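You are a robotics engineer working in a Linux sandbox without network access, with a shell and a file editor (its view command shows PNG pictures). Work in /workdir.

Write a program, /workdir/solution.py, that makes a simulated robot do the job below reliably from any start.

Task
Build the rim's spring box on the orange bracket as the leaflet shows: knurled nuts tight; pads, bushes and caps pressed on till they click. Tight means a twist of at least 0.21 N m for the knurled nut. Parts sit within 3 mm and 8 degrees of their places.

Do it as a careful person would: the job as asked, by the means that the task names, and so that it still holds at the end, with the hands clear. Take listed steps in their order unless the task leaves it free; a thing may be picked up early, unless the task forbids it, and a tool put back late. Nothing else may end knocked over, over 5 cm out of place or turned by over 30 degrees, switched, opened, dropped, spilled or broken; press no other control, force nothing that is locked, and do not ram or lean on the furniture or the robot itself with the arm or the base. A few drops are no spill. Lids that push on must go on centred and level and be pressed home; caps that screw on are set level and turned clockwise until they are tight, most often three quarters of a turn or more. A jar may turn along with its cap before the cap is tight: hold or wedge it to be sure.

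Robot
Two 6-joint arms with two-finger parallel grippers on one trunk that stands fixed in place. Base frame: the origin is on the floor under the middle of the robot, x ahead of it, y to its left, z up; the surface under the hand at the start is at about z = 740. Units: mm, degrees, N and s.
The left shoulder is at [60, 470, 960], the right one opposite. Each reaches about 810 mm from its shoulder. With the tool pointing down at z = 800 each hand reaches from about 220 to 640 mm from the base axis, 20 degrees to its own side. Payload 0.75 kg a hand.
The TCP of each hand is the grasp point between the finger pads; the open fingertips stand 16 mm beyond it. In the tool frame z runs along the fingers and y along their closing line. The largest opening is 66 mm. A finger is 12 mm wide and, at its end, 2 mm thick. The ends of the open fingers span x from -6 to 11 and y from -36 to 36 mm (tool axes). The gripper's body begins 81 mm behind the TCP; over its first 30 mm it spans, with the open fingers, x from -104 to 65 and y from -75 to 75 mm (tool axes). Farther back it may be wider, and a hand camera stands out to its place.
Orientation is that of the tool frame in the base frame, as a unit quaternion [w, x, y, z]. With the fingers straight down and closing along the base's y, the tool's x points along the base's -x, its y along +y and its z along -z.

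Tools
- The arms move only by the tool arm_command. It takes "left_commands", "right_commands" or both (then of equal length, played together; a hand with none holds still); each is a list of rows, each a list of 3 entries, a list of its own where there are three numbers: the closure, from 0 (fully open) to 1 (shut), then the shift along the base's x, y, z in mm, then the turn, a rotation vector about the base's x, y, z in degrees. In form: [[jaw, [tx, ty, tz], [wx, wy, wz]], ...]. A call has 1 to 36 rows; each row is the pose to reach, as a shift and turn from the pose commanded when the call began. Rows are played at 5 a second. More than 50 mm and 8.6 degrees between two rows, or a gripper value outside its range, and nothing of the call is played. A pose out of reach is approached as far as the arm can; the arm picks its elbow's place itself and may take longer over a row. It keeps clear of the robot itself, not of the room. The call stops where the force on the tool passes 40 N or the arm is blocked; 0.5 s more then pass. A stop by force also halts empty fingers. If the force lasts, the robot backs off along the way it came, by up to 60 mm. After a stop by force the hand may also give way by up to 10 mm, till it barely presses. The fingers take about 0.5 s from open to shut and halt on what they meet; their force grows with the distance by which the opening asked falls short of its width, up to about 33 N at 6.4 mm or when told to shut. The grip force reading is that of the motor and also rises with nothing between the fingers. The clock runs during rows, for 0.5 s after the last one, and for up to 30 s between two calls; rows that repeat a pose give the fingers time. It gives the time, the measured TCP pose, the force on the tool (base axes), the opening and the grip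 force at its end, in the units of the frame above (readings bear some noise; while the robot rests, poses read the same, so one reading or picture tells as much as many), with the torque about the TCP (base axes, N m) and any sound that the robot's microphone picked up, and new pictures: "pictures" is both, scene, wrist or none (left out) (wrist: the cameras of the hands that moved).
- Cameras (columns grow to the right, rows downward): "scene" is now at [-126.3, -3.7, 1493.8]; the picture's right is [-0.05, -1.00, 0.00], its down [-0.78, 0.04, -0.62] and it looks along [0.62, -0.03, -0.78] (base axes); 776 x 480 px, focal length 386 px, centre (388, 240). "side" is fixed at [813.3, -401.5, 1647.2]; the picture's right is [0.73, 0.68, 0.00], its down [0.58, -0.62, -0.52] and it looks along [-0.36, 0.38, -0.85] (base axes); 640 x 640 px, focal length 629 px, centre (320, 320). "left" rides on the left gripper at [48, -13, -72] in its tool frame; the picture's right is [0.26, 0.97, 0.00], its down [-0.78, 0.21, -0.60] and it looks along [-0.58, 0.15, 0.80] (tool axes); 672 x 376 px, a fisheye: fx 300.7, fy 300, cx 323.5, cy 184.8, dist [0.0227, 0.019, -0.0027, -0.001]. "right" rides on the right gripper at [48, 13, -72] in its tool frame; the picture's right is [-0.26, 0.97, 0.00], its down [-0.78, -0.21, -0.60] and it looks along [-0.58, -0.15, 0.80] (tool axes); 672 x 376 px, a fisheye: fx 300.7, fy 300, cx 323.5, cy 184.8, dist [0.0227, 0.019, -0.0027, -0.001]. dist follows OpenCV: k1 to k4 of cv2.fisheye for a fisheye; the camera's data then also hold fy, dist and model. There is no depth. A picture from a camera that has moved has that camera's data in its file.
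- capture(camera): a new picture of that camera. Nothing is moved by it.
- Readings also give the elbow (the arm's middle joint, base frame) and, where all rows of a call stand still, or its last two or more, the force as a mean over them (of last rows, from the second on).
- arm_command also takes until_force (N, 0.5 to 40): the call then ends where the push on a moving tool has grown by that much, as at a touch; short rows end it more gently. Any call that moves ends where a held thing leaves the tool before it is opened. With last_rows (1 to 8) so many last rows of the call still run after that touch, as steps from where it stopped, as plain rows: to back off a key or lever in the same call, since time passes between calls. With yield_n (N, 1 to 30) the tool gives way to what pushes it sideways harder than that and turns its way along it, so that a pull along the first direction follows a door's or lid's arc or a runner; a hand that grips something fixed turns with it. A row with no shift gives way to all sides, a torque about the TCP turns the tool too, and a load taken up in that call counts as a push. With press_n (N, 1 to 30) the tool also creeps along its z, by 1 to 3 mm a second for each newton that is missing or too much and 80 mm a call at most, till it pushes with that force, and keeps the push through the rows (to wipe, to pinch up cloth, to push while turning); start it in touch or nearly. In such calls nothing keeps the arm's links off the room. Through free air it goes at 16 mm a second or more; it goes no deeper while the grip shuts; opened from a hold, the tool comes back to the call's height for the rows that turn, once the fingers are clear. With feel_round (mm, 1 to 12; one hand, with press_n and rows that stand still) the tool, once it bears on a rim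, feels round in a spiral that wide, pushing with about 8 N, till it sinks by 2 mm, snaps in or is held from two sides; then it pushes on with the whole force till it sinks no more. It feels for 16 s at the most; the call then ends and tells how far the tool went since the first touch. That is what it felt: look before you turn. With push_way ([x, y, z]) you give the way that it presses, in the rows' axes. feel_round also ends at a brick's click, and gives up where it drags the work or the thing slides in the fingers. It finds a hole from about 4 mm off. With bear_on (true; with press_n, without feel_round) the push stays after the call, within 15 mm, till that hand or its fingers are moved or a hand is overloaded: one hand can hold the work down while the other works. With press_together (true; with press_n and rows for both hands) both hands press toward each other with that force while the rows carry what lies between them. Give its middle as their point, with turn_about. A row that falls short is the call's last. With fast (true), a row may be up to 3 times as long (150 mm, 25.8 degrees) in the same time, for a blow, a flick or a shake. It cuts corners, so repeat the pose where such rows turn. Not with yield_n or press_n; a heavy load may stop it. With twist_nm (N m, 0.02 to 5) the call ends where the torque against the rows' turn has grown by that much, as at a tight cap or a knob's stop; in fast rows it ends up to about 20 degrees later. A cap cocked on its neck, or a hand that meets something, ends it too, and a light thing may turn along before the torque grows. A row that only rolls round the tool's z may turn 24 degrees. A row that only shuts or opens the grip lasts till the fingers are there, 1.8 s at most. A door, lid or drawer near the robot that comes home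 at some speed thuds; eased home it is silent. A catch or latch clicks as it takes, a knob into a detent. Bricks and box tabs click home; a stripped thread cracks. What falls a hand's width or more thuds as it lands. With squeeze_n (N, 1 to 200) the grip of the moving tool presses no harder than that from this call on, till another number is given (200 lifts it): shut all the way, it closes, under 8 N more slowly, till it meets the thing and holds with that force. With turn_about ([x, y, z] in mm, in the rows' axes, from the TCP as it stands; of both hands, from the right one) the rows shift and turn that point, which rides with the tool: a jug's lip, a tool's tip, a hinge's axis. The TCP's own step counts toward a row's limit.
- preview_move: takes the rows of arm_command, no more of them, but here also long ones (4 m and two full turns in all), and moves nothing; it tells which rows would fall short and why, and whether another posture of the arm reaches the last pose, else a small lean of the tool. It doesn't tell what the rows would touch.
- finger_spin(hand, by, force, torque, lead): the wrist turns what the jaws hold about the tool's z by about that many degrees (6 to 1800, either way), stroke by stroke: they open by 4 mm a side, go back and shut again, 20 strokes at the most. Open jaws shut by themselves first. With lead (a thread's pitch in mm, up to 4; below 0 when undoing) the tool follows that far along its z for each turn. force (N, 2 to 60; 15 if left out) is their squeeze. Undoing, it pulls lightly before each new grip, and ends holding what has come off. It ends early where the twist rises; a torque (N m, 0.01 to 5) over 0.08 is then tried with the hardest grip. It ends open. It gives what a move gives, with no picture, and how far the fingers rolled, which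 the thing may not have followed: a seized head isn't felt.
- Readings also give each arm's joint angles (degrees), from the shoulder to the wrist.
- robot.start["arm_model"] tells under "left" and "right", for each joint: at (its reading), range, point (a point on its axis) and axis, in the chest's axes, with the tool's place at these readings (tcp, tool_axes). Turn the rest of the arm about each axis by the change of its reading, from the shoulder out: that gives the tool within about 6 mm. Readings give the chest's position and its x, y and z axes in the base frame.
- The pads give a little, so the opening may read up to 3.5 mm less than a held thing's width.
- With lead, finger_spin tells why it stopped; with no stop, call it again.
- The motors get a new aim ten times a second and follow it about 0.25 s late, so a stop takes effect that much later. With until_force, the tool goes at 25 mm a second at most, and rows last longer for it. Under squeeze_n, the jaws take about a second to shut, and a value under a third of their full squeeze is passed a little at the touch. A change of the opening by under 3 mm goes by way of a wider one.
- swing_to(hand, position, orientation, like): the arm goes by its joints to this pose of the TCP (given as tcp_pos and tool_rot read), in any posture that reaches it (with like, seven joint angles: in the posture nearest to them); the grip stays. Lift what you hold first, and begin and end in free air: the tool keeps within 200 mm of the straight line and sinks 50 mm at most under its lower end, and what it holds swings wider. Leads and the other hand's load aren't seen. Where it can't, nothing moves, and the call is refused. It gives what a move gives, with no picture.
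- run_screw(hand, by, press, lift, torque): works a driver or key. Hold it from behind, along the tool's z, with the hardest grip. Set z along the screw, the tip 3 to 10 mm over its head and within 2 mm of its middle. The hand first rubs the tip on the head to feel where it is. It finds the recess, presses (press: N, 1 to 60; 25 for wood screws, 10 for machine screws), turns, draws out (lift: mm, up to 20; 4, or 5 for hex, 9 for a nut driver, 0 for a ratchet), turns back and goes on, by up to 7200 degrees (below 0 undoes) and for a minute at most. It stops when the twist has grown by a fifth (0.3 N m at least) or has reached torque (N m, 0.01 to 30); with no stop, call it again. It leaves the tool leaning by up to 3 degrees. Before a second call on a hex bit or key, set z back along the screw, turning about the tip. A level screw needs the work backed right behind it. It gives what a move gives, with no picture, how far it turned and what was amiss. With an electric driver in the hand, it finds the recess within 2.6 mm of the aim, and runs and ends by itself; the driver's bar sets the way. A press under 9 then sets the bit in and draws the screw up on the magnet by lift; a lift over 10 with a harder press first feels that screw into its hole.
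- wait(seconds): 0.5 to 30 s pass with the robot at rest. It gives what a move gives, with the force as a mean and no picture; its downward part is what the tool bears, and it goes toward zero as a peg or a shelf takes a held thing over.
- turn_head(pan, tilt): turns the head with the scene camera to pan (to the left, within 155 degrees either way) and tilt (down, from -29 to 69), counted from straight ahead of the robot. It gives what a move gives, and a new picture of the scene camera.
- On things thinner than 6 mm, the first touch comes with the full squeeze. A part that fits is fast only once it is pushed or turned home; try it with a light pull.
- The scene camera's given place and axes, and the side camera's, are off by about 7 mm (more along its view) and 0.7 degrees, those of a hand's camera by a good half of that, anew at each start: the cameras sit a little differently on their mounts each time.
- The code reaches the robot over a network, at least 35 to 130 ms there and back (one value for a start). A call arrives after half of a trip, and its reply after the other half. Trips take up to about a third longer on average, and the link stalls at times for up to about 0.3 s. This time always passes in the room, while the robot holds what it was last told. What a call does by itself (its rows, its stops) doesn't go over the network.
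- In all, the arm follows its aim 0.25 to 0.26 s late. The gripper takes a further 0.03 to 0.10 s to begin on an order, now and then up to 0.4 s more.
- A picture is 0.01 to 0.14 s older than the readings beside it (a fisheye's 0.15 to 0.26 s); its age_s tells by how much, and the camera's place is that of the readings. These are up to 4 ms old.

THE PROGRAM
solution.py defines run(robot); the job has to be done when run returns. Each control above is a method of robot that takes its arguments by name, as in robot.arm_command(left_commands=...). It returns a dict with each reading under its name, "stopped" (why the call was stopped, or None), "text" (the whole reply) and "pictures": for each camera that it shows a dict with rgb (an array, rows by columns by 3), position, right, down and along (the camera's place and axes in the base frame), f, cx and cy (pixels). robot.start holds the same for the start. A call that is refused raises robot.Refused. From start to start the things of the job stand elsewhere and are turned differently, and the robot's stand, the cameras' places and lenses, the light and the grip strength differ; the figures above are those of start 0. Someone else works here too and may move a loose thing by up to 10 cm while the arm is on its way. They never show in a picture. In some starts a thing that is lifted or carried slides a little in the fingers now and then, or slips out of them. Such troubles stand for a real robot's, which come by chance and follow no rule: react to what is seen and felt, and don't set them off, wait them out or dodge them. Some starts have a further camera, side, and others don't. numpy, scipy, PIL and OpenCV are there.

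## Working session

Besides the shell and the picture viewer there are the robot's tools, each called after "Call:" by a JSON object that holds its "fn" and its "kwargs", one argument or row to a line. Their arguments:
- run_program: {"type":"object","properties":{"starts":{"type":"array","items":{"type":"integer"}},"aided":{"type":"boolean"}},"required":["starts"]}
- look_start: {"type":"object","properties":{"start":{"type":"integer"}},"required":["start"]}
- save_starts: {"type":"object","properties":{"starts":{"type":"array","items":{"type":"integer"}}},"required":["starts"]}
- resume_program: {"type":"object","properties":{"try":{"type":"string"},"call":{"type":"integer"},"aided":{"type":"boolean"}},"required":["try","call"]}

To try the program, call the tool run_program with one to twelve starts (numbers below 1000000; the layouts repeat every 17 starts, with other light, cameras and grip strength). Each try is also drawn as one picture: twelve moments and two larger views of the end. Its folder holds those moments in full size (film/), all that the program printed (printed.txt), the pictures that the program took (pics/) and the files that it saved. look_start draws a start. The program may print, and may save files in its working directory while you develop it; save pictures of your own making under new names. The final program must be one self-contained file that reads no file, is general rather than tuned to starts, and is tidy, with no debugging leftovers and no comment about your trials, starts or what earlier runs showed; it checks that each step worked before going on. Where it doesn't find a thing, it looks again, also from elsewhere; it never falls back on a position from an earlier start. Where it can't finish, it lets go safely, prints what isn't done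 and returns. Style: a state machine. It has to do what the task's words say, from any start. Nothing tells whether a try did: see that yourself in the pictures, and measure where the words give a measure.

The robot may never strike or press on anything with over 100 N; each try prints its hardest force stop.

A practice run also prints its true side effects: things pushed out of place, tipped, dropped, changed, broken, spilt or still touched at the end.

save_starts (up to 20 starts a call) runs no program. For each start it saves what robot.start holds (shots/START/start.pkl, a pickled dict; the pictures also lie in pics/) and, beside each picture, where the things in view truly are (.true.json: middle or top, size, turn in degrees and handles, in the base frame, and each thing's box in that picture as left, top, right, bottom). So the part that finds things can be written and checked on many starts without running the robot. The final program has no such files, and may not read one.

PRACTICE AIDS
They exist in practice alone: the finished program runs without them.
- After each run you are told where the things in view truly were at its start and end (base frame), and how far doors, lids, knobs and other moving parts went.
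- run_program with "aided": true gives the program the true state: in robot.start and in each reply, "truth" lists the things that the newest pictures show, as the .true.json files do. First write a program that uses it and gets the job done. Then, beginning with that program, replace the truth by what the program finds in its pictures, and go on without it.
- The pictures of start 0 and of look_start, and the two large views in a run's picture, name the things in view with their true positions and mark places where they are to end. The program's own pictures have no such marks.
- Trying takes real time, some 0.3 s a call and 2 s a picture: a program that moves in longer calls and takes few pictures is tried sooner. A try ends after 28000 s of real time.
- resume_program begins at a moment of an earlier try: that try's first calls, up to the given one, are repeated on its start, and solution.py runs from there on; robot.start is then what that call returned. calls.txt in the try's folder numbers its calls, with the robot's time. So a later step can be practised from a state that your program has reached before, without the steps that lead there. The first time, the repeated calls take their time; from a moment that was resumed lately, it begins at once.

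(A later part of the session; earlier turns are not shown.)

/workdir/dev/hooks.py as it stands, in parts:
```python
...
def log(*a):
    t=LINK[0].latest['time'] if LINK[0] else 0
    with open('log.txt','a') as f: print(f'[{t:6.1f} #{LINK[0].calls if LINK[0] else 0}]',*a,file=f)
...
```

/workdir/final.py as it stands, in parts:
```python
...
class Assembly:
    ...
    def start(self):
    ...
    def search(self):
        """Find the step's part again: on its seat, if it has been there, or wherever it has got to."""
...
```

```bash
cd /workdir; cat dev/hooks.py; python3 - <<'E'
import re,glob,numpy as np
sags=[];F=[]
for f in glob.glob('runs/045*/log.txt'):
    if re.search('start(2|13|14|4|1)/',f): continue
    for l in open(f):
        m=re.search(r'play \d+ cmd .* sag \[([^\]]*)\] (\d+) \[([^\]]*)\]',l)
        if m:
            sags.append([float(x) for x in m.group(1).replace(',',' ').split()]);F.append(np.linalg.norm([float(x) for x in m.group(3).replace(',',' ').split()]))
sags=np.array(sags);print(len(sags));print(np.percentile(sags,[0,0.5,5,50,95,99.5,100],axis=0).round(1));print(np.percentile(F,[50,75,90,95,99]))
E
```

```text
"""dev-only logging"""
import pickle, numpy as np, time
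np.set_printoptions(precision=1,suppress=True,linewidth=220)
N=[0]; LINK=[None]; TRUTH=[None]
def log(*a):
    t=LINK[0].latest['time'] if LINK[0] else 0
    with open('log.txt','a') as f: print(f'[{t:6.1f} #{LINK[0].calls if LINK[0] else 0}]',*a,file=f)
def keep(tag,picture,items,**more):
    N[0]+=1
    name=f'v{N[0]:03d}_{tag.replace(" ","_")}'
    pickle.dump(dict(data=picture.data,gains=picture.gains,items=items,truth=TRUTH[0],**more),open(name+'.pkl','wb'))
    return name
def ckpt(m,tag):
    l=m.job.link; r,l.robot=l.robot,None; full=l.latest; l.latest={k:v for k,v in full.items() if k!='pictures'}
    pickle.dump(m,open(f'ck_{tag}.pkl','wb')); l.robot,l.latest=r,full
    log('CKPT',tag,'call',l.calls)
def restore(robot,run,tag):
    import glob
    m=pickle.load(open(sorted(glob.glob(f"/workdir/runs/{run}*/ck_{tag}.pkl"),key=len)[0],'rb')); m.job.link.robot=robot; LINK[0]=m.job.link
    import c_kit
    for p in m.world.parts: p.kind=c_kit.KINDS[p.name]
    return m
def said(r):
    return ' | '.join(l for l in r['text'].split('\n') if not l.startswith(('left_','right_','chest','head ','time','left joints','right joints','stops so far')))

NAMES={'bush':'bush','pad':'pad','rocker':'rocker','pin':'hinge pin','pin cap':'pin cap','cup':'cup','spring':'spring','keeper':'keeper','washer':'washer','nut':'nut','thread cap':'thread cap'}
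def truth(name):
    t=TRUTH[0]
    if not t: return ''
    if isinstance(t,dict): t=t.get('things',t)
    try: return 'TRUE '+' '.join(str([round(v,1) for v in x['centre']])+('T%d'%x['tilt'] if x.get('tilt',0)>6 else '') for x in t if x['name'].endswith(name)).replace(', ',',')
    except Exception as e: return 'TRUE? '+str(t)[:300]
4490
[[-1.1 -2.6 -7.2 -4.8 -3.5 -4.8]
 [-0.7 -2.3 -5.5 -3.2 -3.  -2.4]
 [-0.2 -1.7 -3.6 -2.2 -2.2 -1.3]
 [ 0.4 -0.5 -0.8 -0.7 -0.1  0.6]
 [ 1.6  0.5  0.9  0.9  2.5  3.2]
 [ 2.2  1.5  1.7  2.4  4.6  5. ]
 [ 2.7  2.1  3.2  4.6  5.2  5.6]]
[ 3.84837628  6.3        10.35577133 12.7411911  16.94885102]
```

```bash
cd /workdir; W=170 ./L 045_start5 "FIT pin cap" "play|settle|sight|part \[|in hand" | head -60; echo ......; for s in 0 7 9 12 15 16; do W=120 ./L 045_start$s "FIX pin cap" "play|settle|sight|part \[|in hand" | sed -n '1,/SECURE pin cap/p' | grep -E "push|feed|SAID" | cut -c1-75 | tail -3; echo; done
```

```text
348 ==== FIT pin cap
349 place [-26.4 -17.2 -86.5] 25.0
354 line up 2.0 8.2 [-0.1 -0.2 0.1]
356 line up 0.9 7.9 [0.1 -0.3 -0.2]
359 line up 1.2 8.2 [0.4 -0.1 -0.4]
361 line up 0.3 9.2 [0.4 0.2 -0.]
362 feed 4.5 [0.1 3.7 7.4] [-0. 0.3 -0.1] [-4.3, 10.3, 5.0]
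363 push 5 12.0 [0.4 4.1 6.3] [0. 0.1 -0.] [-3.2, 11.8, 2.7]
363 ==== FIX pin cap
364 feed -2.0 [-1.3 6. 5.3] [-0. 0.3 -0.2] [-4.4, 15.7, 4.7]
365 push 5 13.9 [-0.7 6.4 3.5] [-0.2 -0.1 -0.6] [-2.9, 13.7, 3.7]
366 push 5 18.4 [0.9 7.5 -0.7] [-0.1 -0.3 -0.6] [-6.1, 18.0, 3.2]
367 push 5 20.8 [1.6 8.3 -1.2] [-0.2 -0.3 -0.8] [-4.7, 20.5, 1.7]
368 push 5 20.6 [3.4 9.8 -3.6] [0.2 -0.9 -0.9] [-4.8, 20.3, -0.1]
369 push 5 13.1 [9.6 11.7 -12.2] [0.6 -1.8 -1.3] [-1.4, 13.0, -0.5]
370 push 5 15.9 [11. 12. -14.2] [0.9 -2.4 -1.3] [-2.3, 15.8, -2.9]
371 push 5 17.3 [12.4 12.8 -15.4] [1.1 -2.5 -1.3] [-2.5, 17.2, -5.0]
372 push 5 23.3 [15.2 14.7 -18.7] [0.9 -3. -1.8] [-4.8, 23.0, -3.2]
373 push 5 24.4 [18. 16.8 -21.6] [0.6 -3.6 -2.2] [-3.3, 24.2, -3.2]
373 TROUBLE the pin cap does not click
373 ==== RECOVER pin cap
373 CKPT trouble373 call 373
375 ==== FIT pin cap
382 INSPECT pin [-0.8 0.3 0.3 -0.1 -0.1 0.] 0.72 0.55 TRUE [271.0,-23.0,771.0]T90
389 push pin [0.2 3.5 -0.6] [-3.9, -6.0, 2.2] TRUE [271.0,-23.0,771.0]T90
389 place [-25.8 -16.6 -86.7] 24.0
393 line up 1.8 8.2 [-0.2 -0.1 0.6]
395 line up 0.4 7.5 [-0.5 -0.2 0.9]
396 feed 4.5 [0.6 2.3 6.2] [-0.3 0.2 -0.1] [-3.7, 7.6, 2.5]
396 ==== FIX pin cap
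397 feed -2.0 [-0.7 0.9 -0.9] [-0.3 0.4 -0.1] [-4.5, 6.2, -0.5]
398 push 5 4.2 [-0.8 0.6 -2.1] [-0.1 0.3 -0.2] [-2.5, 4.1, -4.1]
399 push 5 10.4 [-0.6 0.9 -3.] [0.2 0.2 -0.2] [-4.7, 10.2, -6.2]
400 push 5 14.0 [-0.3 2. -4.5] [-0.1 -0.1 -0.5] [-4.8, 13.8, -6.4]
401 push 5 14.1 [1.6 3.6 -6.4] [0.1 -0.6 -0.6] [-4.5, 13.9, -8.0]
402 push 5 18.3 [4.3 5.9 -9.2] [0.7 -0.9 -0.7] [-6.3, 18.0, -7.4]
403 push 5 17.7 [7.3 9.9 -12.5] [0.7 -1.5 -1.2] [-2.7, 17.6, -7.0]
404 push 5 20.8 [8.6 11.1 -13.8] [1.1 -1.7 -1.2] [-5.5, 20.6, -7.6]
405 push 5 20.1 [9.9 13.2 -14.9] [1.1 -2.2 -1.6] [-2.1, 20.0, -8.7]
406 push 5 22.9 [10.9 14.8 -16.1] [1.3 -2.5 -1.9] [-2.4, 22.8, -9.4]
406 TROUBLE the pin cap does not click
406 ==== RECOVER pin cap
406 CKPT trouble406 call 406
409 SAID stopped in row 6 (left hand): the force on the tool passed its limit at 40 N (the readings are from after the stop); the commanded pose is now the measured one
409 TROUBLE the left arm was stopped in row 6 (left hand): the force on the tool passed its limit at 40 N (the readings are from after the stop); the commanded pose is no
409 ==== RECOVER pin cap
409 CKPT trouble409 call 409
412 feed 23.0 [0.1 0.7 23.3] [0.8 -0.1 0.1] [3.6, -4.3, -3.4]
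412 ==== FIT pin cap
415 push pin [3.9 -1. -0.6] [0.6, -1.2, -3.2] TRUE [270.0,-12.0,771.0]T90
415 place [-26.2 -17. -86.6] 26.0
419 line up 1.0 8.5 [-0.6 0.2 0.4]
425 line up 0.5 6.5 [-0.1 1. -0.3]
426 feed 4.5 [-1. 1.5 4.8] [0. 0.2 -0.3] [-3.5, 5.1, 1.0]
426 ==== FIX pin cap
427 feed -2.0 [-1.9 0.9 -0.5] [-0.3 0.1 -0.3] [-3.4, 5.7, 0.5]
428 push 5 7.8 [-1.2 0.9 -1.9] [-0.2 0.2 0.] [-4.3, 7.8, -1.6]
429 push 5 8.3 [-0.8 0.9 -2.8] [-0.3 -0.2 -0.] [-2.2, 8.3, -5.7]
430 push 5 10.8 [-0.8 0.9 -3.5] [-0.1 -0.2 0.] [-3.4, 10.8, -7.1]
431 push 5 13.5 [-0.3 1.7 -5.] [-0.3 -0.2 -0.2] [-3.2, 13.5, -8.5]
......
358 push 5 14.8 [-0.5 1.8 -1.3] [-0.2 0.3 0.1] [-7.1, 14.5, 1.3]
359 SAID heard: snap
359 push 5 14.9 [-0. 0.9 -3.4] [-0.4 -0.1 0.2] [-5.2, 14.7, 0.6]

332 push 5 8.7 [-0.4 0.8 -1.2] [-0. 0.2 -0.1] [-4.2, 8.6, 1.6]
333 SAID heard: snap
333 push 5 9.4 [0.7 0.7 -4.2] [-0.2 -0.3 -0.3] [-3.9, 9.3, 0.3]

318 push 5 12.1 [0.7 0.2 -2.9] [-0.1 0. -0.2] [-1.9, 12.0, 0.4]
319 SAID heard: snap
319 push 5 15.0 [0.4 0.1 -4.] [-0.1 -0.1 -0.3] [-5.6, 14.7, -3.0]

331 push 5 9.6 [1. 1.2 -3.3] [0.1 -0.4 0.1] [-1.7, 9.6, -1.2]
332 SAID heard: snap
332 push 5 12.9 [0.7 0.9 -4.5] [-0. -0.2 -0.1] [-3.1, 12.9, -4.7]

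442 push 5 11.3 [-0.6 0.1 -1.7] [-0.1 0.5 0.2] [-4.8, 11.3, 1.6]
443 SAID heard: snap
443 push 5 16.3 [0.5 -0.3 -3.6] [0. 0.1 0.3] [-6.0, 16.3, 1.0]

343 push 5 14.9 [1.5 1.8 -3.8] [-0.4 -0.3 -0.4] [-5.7, 14.6, -2.8]
344 SAID heard: snap
344 push 5 14.7 [1. 1.9 -5.2] [-0.2 -0.4 -0.5] [-6.1, 14.4, -5.6]
```

```bash
cd /workdir; for d in runs/044* runs/045*; do echo "$(basename $d): $(W=110 ./L $(basename $d) 'FIT rocker' 'play|settle|sight|part \[' | sed -n '1,/SECURE rocker/p' | grep -E 'bearing|in hand|MISSED|felt|dip' | sed 's/^[0-9]* //; s/in hand rocker/H/' | cut -c1-58 | sed -n '1,4p;$p' | tr '\n' '|')"; done 2>/dev/null | cut -c1-290
```

```text
044_start0: H [-0.3 0.1 0.1 0.1 0.2 -0.2] 0.94|bearing [306.2 -10.1 741.6] 1.1843898419438303 [2.2 -2.2 -|H [-0.1 0. -0.2 0.1 -0. -0.] 0.93|bearing [308.2 -7.4 742.2] 1.4260467353366513 [1.8 -2.5 -2|dip [-0.4 -0.1 86.2] [-2.6, 3.8, -2.3]|
044_start1: 
044_start10: H [-0.2 0. -0. 0.1 0.1 -0.1] 0.93|bearing [322.1 -8.2 741.1] 0.3201394652497386 [2.3 -0.1 -0|H [-0.1 0. -0.1 0.1 0. -0.] 0.94|bearing [321.5 -7.4 740.7] 0.24529777220853274 [2. -0.3 -0|dip [-1.1 0.2 85.7] [-2.3, 3.5, -3.8]|
044_start11: H [-0.5 -0. 3.9 -0.3 1.3 -0.1] 0.95|bearing [311.8 -5.6 738.6] 1.5421679468790972 [-0.3 2.6 0.|H [-0.3 -0. -0. 0.1 0.1 -0.1] 0.82|bearing [313.3 -9.8 738.7] 1.1982251165257152 [-0.2 2.4 0.|H [-0.1 -0.4 -0.1 -2.2 -0.6 -0.5] 0.78|
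044_start2: H [-0.3 0.1 0.3 -0. 0.1 -0.] 0.89|bearing [315.4 8.4 732.7] 1.6010846482026126 [-1.4 -3. -4.|H [0.2 -0.1 -0.4 0.1 -0.2 0.1] 0.85|bearing [319.9 10.1 738.] 1.4418202133507156 [-2.3 -1.8 -4|dip [-1.4 1.5 84.7] [-2.5, 4.9, -4.3]|
044_start3: H [-0.2 0.1 -0.1 0.2 0.1 -0.1] 0.94|bearing [310.5 -13.5 740.] 0.9400300298569654 [0.3 1.5 0.1|H [-0.1 0. -0.1 0.1 -0. -0.1] 0.85|bearing [312. -15. 739.9] 0.5067825038650995 [0.3 1.5 0.1]|dip [0.4 -1.8 86.7] [-3.2, 6.1, -3.5]|
044_start4: H [-0.2 -0. 0.1 -0.1 0.1 -0.1] 0.92|bearing [331.3 3.8 742.3] 1.3599355726061775 [-1.4 -0.4 2.|H [-0.1 0. -0. -0. -0. -0.] 0.89|bearing [330.1 2. 741.3] 1.420647248561364 [-1.4 0.2 2.5]|H [0. -0. -0. 0. 0. 0.] 0.27|
044_start5: H [-0.4 0.1 3.9 0.2 1.2 -0.1] 0.93|bearing [309.5 -10.6 742.4] 0.15949692072570293 [3.3 -2.3 |H [-0.1 -0.1 0.1 -0. 0.1 -0.] 0.9|bearing [309.5 -8.4 742.7] 0.4509925749752731 [2.7 -2.5 -0|dip [0.4 -2. 86.9] [0.8, -0.9, -2.5]|
044_start6: H [-0.1 0. 0. -0. -0. -0.] 0.92|bearing [310.7 -1.5 744.] 1.5177786070672286 [-0.6 -2.2 -0|H [0.1 0. -0.2 0.1 -0.1 0.1] 0.84|bearing [314.8 -1.1 744.8] 1.36261688549227 [-1.1 -2.2 -0.|dip [0.5 -1.2 85.5] [-0.2, 1.5, -2.2]|
044_start7: H [-0.2 -0. 0.1 0. 0. -0.1] 0.96|bearing [329.8 -13.4 742.2] 1.4688006475676 [2.1 0.7 -1.5]|H [0. -0. -0.1 0.1 -0. 0.] 0.89|bearing [330.9 -12. 741.5] 1.812105403739435 [2. 0.5 -1.5]|dip [-0.6 -0.1 86.] [-3.5, 6.8, -2.9]|
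044_start8: H [-0.2 0. 0. 0.1 0. -0.] 0.96|bearing [313.6 -18.7 736.7] 0.5837895554710238 [1.1 -2. -1|H [0.1 0. -0.1 0.1 -0. 0.1] 0.9|bearing [310.4 -12.2 738.2] 1.4428683862308127 [1.6 -1.8 -|dip [0.3 2.8 84.8] [-3.6, 7.3, -4.9]|
044_start9: H [-0.4 0.1 -0. 0.2 0.2 -0.2] 0.9|bearing [302.3 -15.8 738.9] 0.2170262527984431 [3.7 -2.7 -|H [-0.3 0.1 -0.1 0.1 0.1 -0.1] 0.78|bearing [304.7 -11.6 740.] 1.2635143536736424 [3.1 -2.7 -2|dip [-0.2 0.4 86.5] [-0.6, 2.1, -3.9]|
045_start0: H [-0.1 -0. -0.2 0.2 0.1 -0.] 0.92|bearing [305.7 -14.4 741.5] 1.997932835780439 [2.2 -2.3 -2|H [-0.3 0.1 5.5 -0. 2.3 -0.1] 0.88|bearing [307.4 -12.6 741.8] 2.339343498601521 [1.6 -2.6 -2|dip [-1.3 -0.2 83.6] [-3.3, 7.3, -5.2]|
045_start1: H [-0.1 -0. -0.1 0.1 -0. -0.] 0.92|bearing [304.3 -6.9 738.5] 2.5861456420077724 [-2.3 -0.8 1|H [0.1 -0. -0.1 0.1 -0.1 0.1] 0.81|bearing [306.9 -4.1 736.7] 2.5822260257943443 [-2.9 -0. 1.|dip [0.8 -1.3 85.4] [0.2, 1.1, -2.0]|
045_start12: H [-0.3 0. 0. 0.1 0.1 -0.1] 0.91|bearing [306.6 -8.1 739.7] 0.7540364809423588 [1.8 -1.3 -2|H [0.2 0. -0.2 0.1 -0.2 0.1] 0.88|bearing [307.8 -6.5 739.6] 0.6365722785913489 [1.1 -1.3 -2|dip [0.7 -1.4 87.9] [-1.0, 1.0, -3.2]|
045_start13: 
045_start14: H [-1. 0.1 6.9 0.2 3.2 -0.2] 0.93|bearing [310.1 -7.1 731.] 1.8543239050793674 [-2.8 -1.1 3.|H [0.1 -0.1 0. 0. 0.1 0.1] 0.86|bearing [315.3 -4.8 734.6] 1.428952050189363 [-3.5 0.3 3.6|H [-0.3 -0.3 0.1 -0.4 0. 0.5] 0.38|
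045_start15: H [-0.3 0. 0.1 0. 0.3 -0.1] 0.92|bearing [309.5 -7.5 742.4] 2.862540816826295 [4.2 -1.3 -2.|H [-0. -0. -0.1 0. -0. -0.] 0.96|bearing [309.6 -2.9 743.4] 3.886322077761876 [3.9 -1.7 -2.|dip [-1.6 0.2 84.3] [-2.1, 5.1, -4.4]|
045_start16: H [-0.2 0.1 -0.2 0.2 -0. -0.1] 0.96|bearing [329.5 -10.8 742.3] 2.8983795156828918 [1.7 2.5 -1|H [0.2 -0. -0.2 0.1 -0.1 0.1] 0.91|bearing [327.8 -15.4 741.3] 2.6469053711338937 [1.9 2. -1.|dip [-0. 0.5 84.9] [-3.0, 7.2, -5.2]|
045_start2: 
045_start4: H [-0.2 -0.3 -1.5 0.7 0.3 -0.] 0.85|bearing [325.6 -0. 739.2] 2.3794756644221597 [-1.3 -0. 2.5|H [0. 0.3 1.5 -0.7 -0.3 -0.] 0.78|bearing [326.4 -1.2 739.2] 2.2644438445073534 [-1.6 0.5 2.|H [-0.1 -0.1 0.1 -0.9 -0.8 -0.2] 0.83|
045_start5: H [-0.2 0. -0. 0.1 0.1 -0.1] 0.91|bearing [315. -11.3 743.9] 2.0071496538422844 [3.1 -2.1 -0|H [0. 0. -0.1 0.1 -0. 0.] 0.85|bearing [315.2 -8.8 743.3] 2.298118298193337 [2.7 -2.7 -0.|dip [-1. 0.3 86.1] [-2.5, 2.8, -2.1]|
045_start7: H [-0.1 -0. -0.1 0. -0.1 -0.1] 0.94|bearing [328.8 -16.1 742.5] 1.3171569668075427 [2.1 0.6 -1|H [0. -0. -0.1 0. 0. 0.] 0.92|bearing [328.3 -14.9 742.1] 1.6242755412802778 [2. 0.3 -1.|dip [-1.3 0.1 85.6] [-1.5, 3.7, -4.0]|
045_start9: H [-0.2 0. -0.1 0.2 0. -0.1] 0.93|bearing [300.4 -12.1 741.9] 2.024270104965717 [4.9 -2.3 -2|H [-0.4 0.1 -0.1 0.1 0.2 -0.2] 0.8|bearing [300.9 -9.6 743.] 2.6196722128113326 [4.4 -2.4 -2.|dip [0.1 -1. 88.1] [-6.3, 8.9, -0.1]|
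```

```bash
cd /workdir; for s in 0 9 16; do W=175 ./L 045_start$s "SECURE nut" "sight|settle|part \[" | grep -B2 -A14 -m1 "SAID.*stopped\|SAID.*twist\|SAID.*torque" | cut -c1-175; echo; done | head -60; python3 - <<'E'
import re,glob,numpy as np,collections
D=collections.defaultdict(list)
for f in glob.glob('/workdir/runs/045*/log.txt'):
    for l in open(f):
        m=re.search(r'INSPECT ([a-z ]+) \[([^\]]*)\] ([\d.]+) ([\d.]+)',l)
        if m and float(m.group(3))>.4 and float(m.group(4))>.4: D[m.group(1)].append(float(m.group(2).split()[2]))
for k,v in D.items(): print(k,sorted(v))
E
```

```text
763 play 5 cmd [60.5 42.6 64.8 1.7 70.7 -154.8] q [60.5 43.8 63.6 1.4 72.7 -154.4] sag [0. -1.2 1.1 0.1 -1.9 -0.4] 544 [0.1, -1.3, -0.9]
763 nut gap 26.4 [22.7 27.4 90.1]
764 SAID stopped in row 6 (right hand): the torque grew by the amount asked; the commanded pose is now the measured one
764 roll 160 q [60.4 43.8 63.6 1.8 72.6 -106.4] [0.17, -0.11, -0.14] [-2.8, -4.5, 0.4] 26.3
765 roll 4 q [60.4 43.9 63.5 1.6 72.7 -105.] [0.24, -0.06, 0.26] [-1.6, -4.6, -0.1] 26.3
766 roll 2 q [60.4 43.8 63.6 1.7 72.5 -103.1] [0.14, 0.0, 0.27] [0.8, 1.9, 0.3] 26.3
767 roll 2 q [60.4 43.9 63.5 1.6 72.6 -101.3] [0.18, -0.05, 0.26] [1.1, 0.4, 0.7] 26.3
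768 roll 2 q [60.4 43.8 63.6 1.6 72.5 -99.1] [0.14, 0.02, 0.28] [0.7, 1.7, 0.4] 26.3
769 roll 2 q [60.5 43.9 63.4 1.6 72.7 -97.6] [0.09, 0.02, 0.34] [0.7, 0.0, -0.4] 26.3
770 roll 2 q [60.5 43.8 63.6 1.6 72.5 -95.6] [0.2, -0.03, 0.31] [-2.1, -3.9, 0.5] 26.3
771 roll 2 q [60.5 43.9 63.4 1.6 72.6 -93.4] [0.1, 0.03, 0.31] [0.8, 1.1, -0.7] 26.4
772 roll 2 q [60.5 43.9 63.5 1.6 72.6 -91.4] [0.0, 0.02, 0.29] [0.1, -1.6, -0.3] 26.7
773 roll 2 q [60.6 43.9 63.5 1.6 72.5 -89.2] [0.05, 0.02, 0.24] [0.6, 1.1, 0.0] 26.8
774 roll 2 q [60.6 43.9 63.5 1.6 72.5 -86.7] [-0.02, 0.08, 0.26] [-0.3, 0.1, -0.1] 26.8
775 roll 2 q [60.6 43.9 63.4 1.6 72.6 -84.9] [-0.11, 0.08, 0.27] [2.0, 4.2, 0.5] 26.8
776 roll 2 q [60.6 43.9 63.4 1.7 72.6 -82.8] [-0.06, 0.06, 0.23] [1.1, 3.2, -0.3] 26.7
777 roll 2 q [60.6 43.9 63.4 1.6 72.5 -80.4] [-0.08, 0.08, 0.15] [2.5, 3.5, -0.2] 26.6

720 play 5 cmd [63.1 45.3 62.1 -5.4 72.6 -154.4] q [62.8 44.6 62.7 -5.4 73.3 -154.8] sag [0.2 -0.5 -0.7 0.1 -0.6 0.2] 546 [-2.0, -3.2, 4.0]
720 nut gap 26.3 [22.2 26.6 88.2]
721 SAID stopped in row 3 (right hand): the torque grew by the amount asked; the commanded pose is now the measured one
721 roll 160 q [63. 44.7 62.7 -5.4 73.1 -135.2] [0.16, -0.09, -0.17] [-2.7, -2.6, -1.2] 26.3
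722 roll 4 q [63. 44.7 62.6 -5.5 73.3 -134.7] [-0.16, -0.08, 0.36] [0.0, -0.8, -1.8] 26.3
722 TORQUE [0.0, 0.37] TRUE [321.0,0.0,829.0]
723 play 3 cmd [63.1 44.2 62. -5.3 72.5 -131.] q [63. 44.7 62.6 -5.4 73.3 -132.9] sag [0.2 -0.5 -0.7 0.1 -0.6 0.2] 546 [-0.1, 0.2, 0.7]
724 play 8 cmd [63.1 40.9 58. -5. 78.7 -133.3] q [63. 42.7 58.8 -5.1 79.5 -134.7] sag [0.2 -0.5 -0.7 0.1 -0.6 0.2] 554 [-0.1, 0.7, -3.4]
725 play 20 cmd [62.1 32.3 70.6 -2.2 74.7 -28.7] q [61.8 33.6 71.2 -2. 74.9 -30.8] sag [0.2 -0.9 -0.3 -0.1 -1.1 1.5] 525 [4.5, 8.6, -0.6]
726 play 17 cmd [61.2 25.9 80.2 0.2 70.9 62.6] q [61.2 26.7 81.5 0.1 70.4 61.2] sag [0.2 -0.9 -0.3 -0.1 -1.1 1.5] 495 [3.7, 7.3, -1.2]
727 roll -153 q [60.8 26.6 81.2 0.5 71.7 -91.6] [0.09, -0.08, 0.02] [-0.5, -1.3, -1.7] 44.3
728 roll 160 q [60.8 26.5 81.7 0.2 70.3 68.] [-0.04, -0.01, 0.03] [3.3, 6.5, -0.7] 44.3
729 roll 20 q [60.9 26.4 81.7 -0.1 70.4 88.6] [0.15, -0.03, -0.04] [2.1, 3.5, -1.9] 44.3
729 true up [-0.6 -1.3] [-0.45, -0.28] [0.2 -0.1 -1.3 -0.4 0.1 1.5]
730 roll 0 q [60.9 26.5 81.6 -0.1 70.7 88.5] [0.14, 0.01, -0.03] [1.5, 2.0, -2.8] 44.3
731 roll -160 q [60.9 26.4 81.7 -0.1 70.3 -71.3] [0.05, -0.02, -0.03] [0.3, 1.2, -0.7] 44.3
732 roll -20 q [60.9 26.4 81.7 -0.1 70.3 -91.4] [0.02, -0.04, 0.01] [0.9, 2.4, -2.2] 44.3

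733 nut gap 26.2 [22.2 27. 90.6]
734 roll 160 q [59.2 45.9 59.7 0.3 74.3 4.5] [0.13, -0.03, 0.15] [1.2, -0.8, 0.0] 26.2
735 SAID stopped in row 3 (right hand): the torque grew by the amount asked; the commanded pose is now the measured one
735 roll 110 q [59.1 45.8 59.8 0.5 74.4 22.6] [0.18, -0.11, -0.02] [-4.2, -8.2, 0.4] 26.5
736 roll 4 q [59.2 45.9 59.6 0.4 74.5 24.5] [-0.15, 0.16, 0.24] [2.6, 3.0, 2.5] 26.5
737 roll 2 q [59.2 45.9 59.6 0.4 74.5 26.1] [-0.24, 0.0, 0.29] [2.2, 1.1, -0.1] 26.6
738 roll 2 q [59.2 45.9 59.6 0.4 74.5 28.3] [-0.16, 0.0, 0.27] [1.1, 1.9, 0.6] 26.9
739 roll 2 q [59.2 45.9 59.7 0.3 74.4 30.4] [-0.21, 0.01, 0.26] [1.9, 3.1, 0.9] 26.9
740 roll 2 q [59.1 45.8 59.8 0.4 74.3 32.4] [-0.15, 0.02, 0.26] [1.5, 2.6, 1.4] 27.0
741 roll 2 q [59.2 45.8 59.8 0.5 74.5 35.1] [0.16, -0.1, 0.16] [-3.9, -6.8, -0.9] 27.0
742 roll 4 q [59.2 45.7 60. 0.3 74.1 39.3] [-0.15, 0.11, 0.11] [3.0, 3.2, 1.8] 26.6
743 roll 4 q [59.1 45.7 60. 0.3 74.1 43.9] [0.17, -0.14, 0.02] [-4.6, -6.0, 1.0] 26.8
744 roll 4 q [59.1 45.9 59.6 0.5 74.5 47.4] [-0.19, 0.05, 0.09] [1.1, 2.1, 0.6] 26.5
745 roll 4 q [59.1 45.7 59.9 0.6 74.4 50.7] [0.18, -0.13, 0.21] [-4.3, -7.0, 0.7] 26.0
746 roll 2 q [59.2 45.8 59.9 0.4 74.5 52.2] [-0.08, 0.16, 0.26] [2.0, 1.7, 3.1] 26.0
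747 roll 2 q [59.2 45.8 59.9 0.4 74.4 53.6] [0.12, -0.11, 0.32] [-1.6, -2.1, 0.4] 26.1
748 roll 2 q [59.2 45.8 59.8 0.3 74.6 55.6] [0.15, -0.15, 0.41] [-1.6, -3.2, 1.0] 26.1

bush [-0.7, -0.5, -0.4, -0.3, -0.3, -0.3, -0.2, -0.2, -0.2, -0.2, -0.1, -0.1, -0.1, -0.1, 0.0, -0.0, -0.0, 0.1, 0.1, 0.1, 0.1, 0.2, 0.3, 0.3]
pad [0.4, 0.5, 0.6, 0.7, 0.7, 0.7, 0.8, 0.8, 0.8, 0.9, 0.9, 1.0, 1.0, 1.0, 1.0, 1.0, 1.1, 1.1, 1.1, 1.2, 1.2, 1.4]
rocker [-0.3, -0.2, -0.2, -0.1, 0.0, 0.1, 0.1, 0.2, 0.4]
pin [-77.6, -73.8, -73.6, -73.6, -72.0, -71.9, -69.4, -67.8, -61.1, -35.2, -15.2, -0.2, -0.0, 0.0, 0.0, 0.0, 0.0, 0.1, 0.2, 0.2, 0.2, 0.2, 0.3, 0.4]
pin cap [-0.6, -0.5, -0.5, -0.5, -0.5, -0.5, -0.5, -0.4, -0.4]
cup [-0.2, -0.0, 0.3, 0.3, 0.3, 0.3, 0.3, 0.7, 0.7, 0.8, 0.8, 0.8, 0.9, 1.0, 1.0, 1.1, 1.1, 1.4]
spring [-4.4, -2.3, -2.2, -1.9, -1.6, -1.6, -1.6, -1.1, -0.7, -0.5, -0.3, -0.2, -0.1, 0.0, 0.2, 0.4, 0.6, 2.9, 4.0, 5.3, 5.8, 5.9, 6.4, 6.5]
keeper [-2.0, -1.9, -1.7, -1.7, -1.7, -1.5, -1.4, -1.2, -1.2, -1.1, -1.1, -1.1, -1.1, -1.0, -0.9, -0.8, -0.7, -0.3]
washer [-0.6, 0.0, 0.1, 0.1, 0.2, 0.3, 0.5, 0.8, 1.0, 1.1, 1.1, 1.2, 1.3, 1.3, 1.4, 1.8, 1.8, 2.4]
nut [-6.0, -2.6, -2.5, -2.4, -2.2, -2.2, -1.6, -1.4, -1.0, -0.8, -0.8, -0.6, -0.3, -0.2, 0.0, 0.1, 0.1, 0.1, 0.2, 0.5, 0.5]
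thread cap [0.8, 1.0, 1.0, 1.2, 1.2, 1.3, 1.4, 1.4, 1.4, 1.4, 1.5, 1.7, 2.2, 2.8]
```

```bash
cd /workdir; grep -h "survey rocker" runs/045*/log.txt runs/044*/log.txt runs/043*/log.txt | grep -E '#[0-9]{1,2}\]' | sed 's/.*survey//' | sort -u | awk 'NR%3==0' | head -20; ls runs/045_start0 | grep -v pkl; ls runs/045_start0/film
```

```text
 rocker [623.7 227.3] -8.1 0.92 0.94
 rocker [623.8 227.4] -9.1 0.92 0.89
 rocker [627.2 261.3] -2.2 0.95 0.79
 rocker [638.5 227.3] -33.7 0.91 0.94
 rocker [651.2 207.7] -7.9 0.94 0.78
 rocker [651.4 217. ] 13.2 0.94 0.87
 rocker [651.4 217.2] 13.1 0.93 0.83
 rocker [651.9 218.3] -4.3 0.94 0.83
 rocker [652.1 218.2] -4.2 0.93 0.78
 rocker [652.1 218.3] -4.4 0.94 0.8
 rocker [653.5 207.2] -16.8 0.92 0.94
 rocker [657.8 250.8] 9.4 0.92 0.99
 rocker [657.9 257.8] -4.3 0.9 0.84
 rocker [658.  257.9] -4.2 0.91 0.81
 rocker [658.1 257.8] -4.2 0.91 0.82
 rocker [658.4 207. ] 6.5 0.93 0.99
 rocker [662.9 245.5] -16.2 0.92 0.83
 rocker [665.8 234. ] -11.3 0.92 0.88
 rocker [665.9 244. ] 31.3 0.93 0.96
 rocker [666.2 244.2] 31.2 0.94 0.94
calls.txt
film
film.png
log.txt
pics
printed.txt
solution.py
00_0s.png
01_70s.png
02_110s.png
03_212s.png
04_355s.png
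05_467s.png
06_649s.png
07_812s.png
08_1116s.png
09_1523s.png
10_1689s.png
11_1745s.png
```

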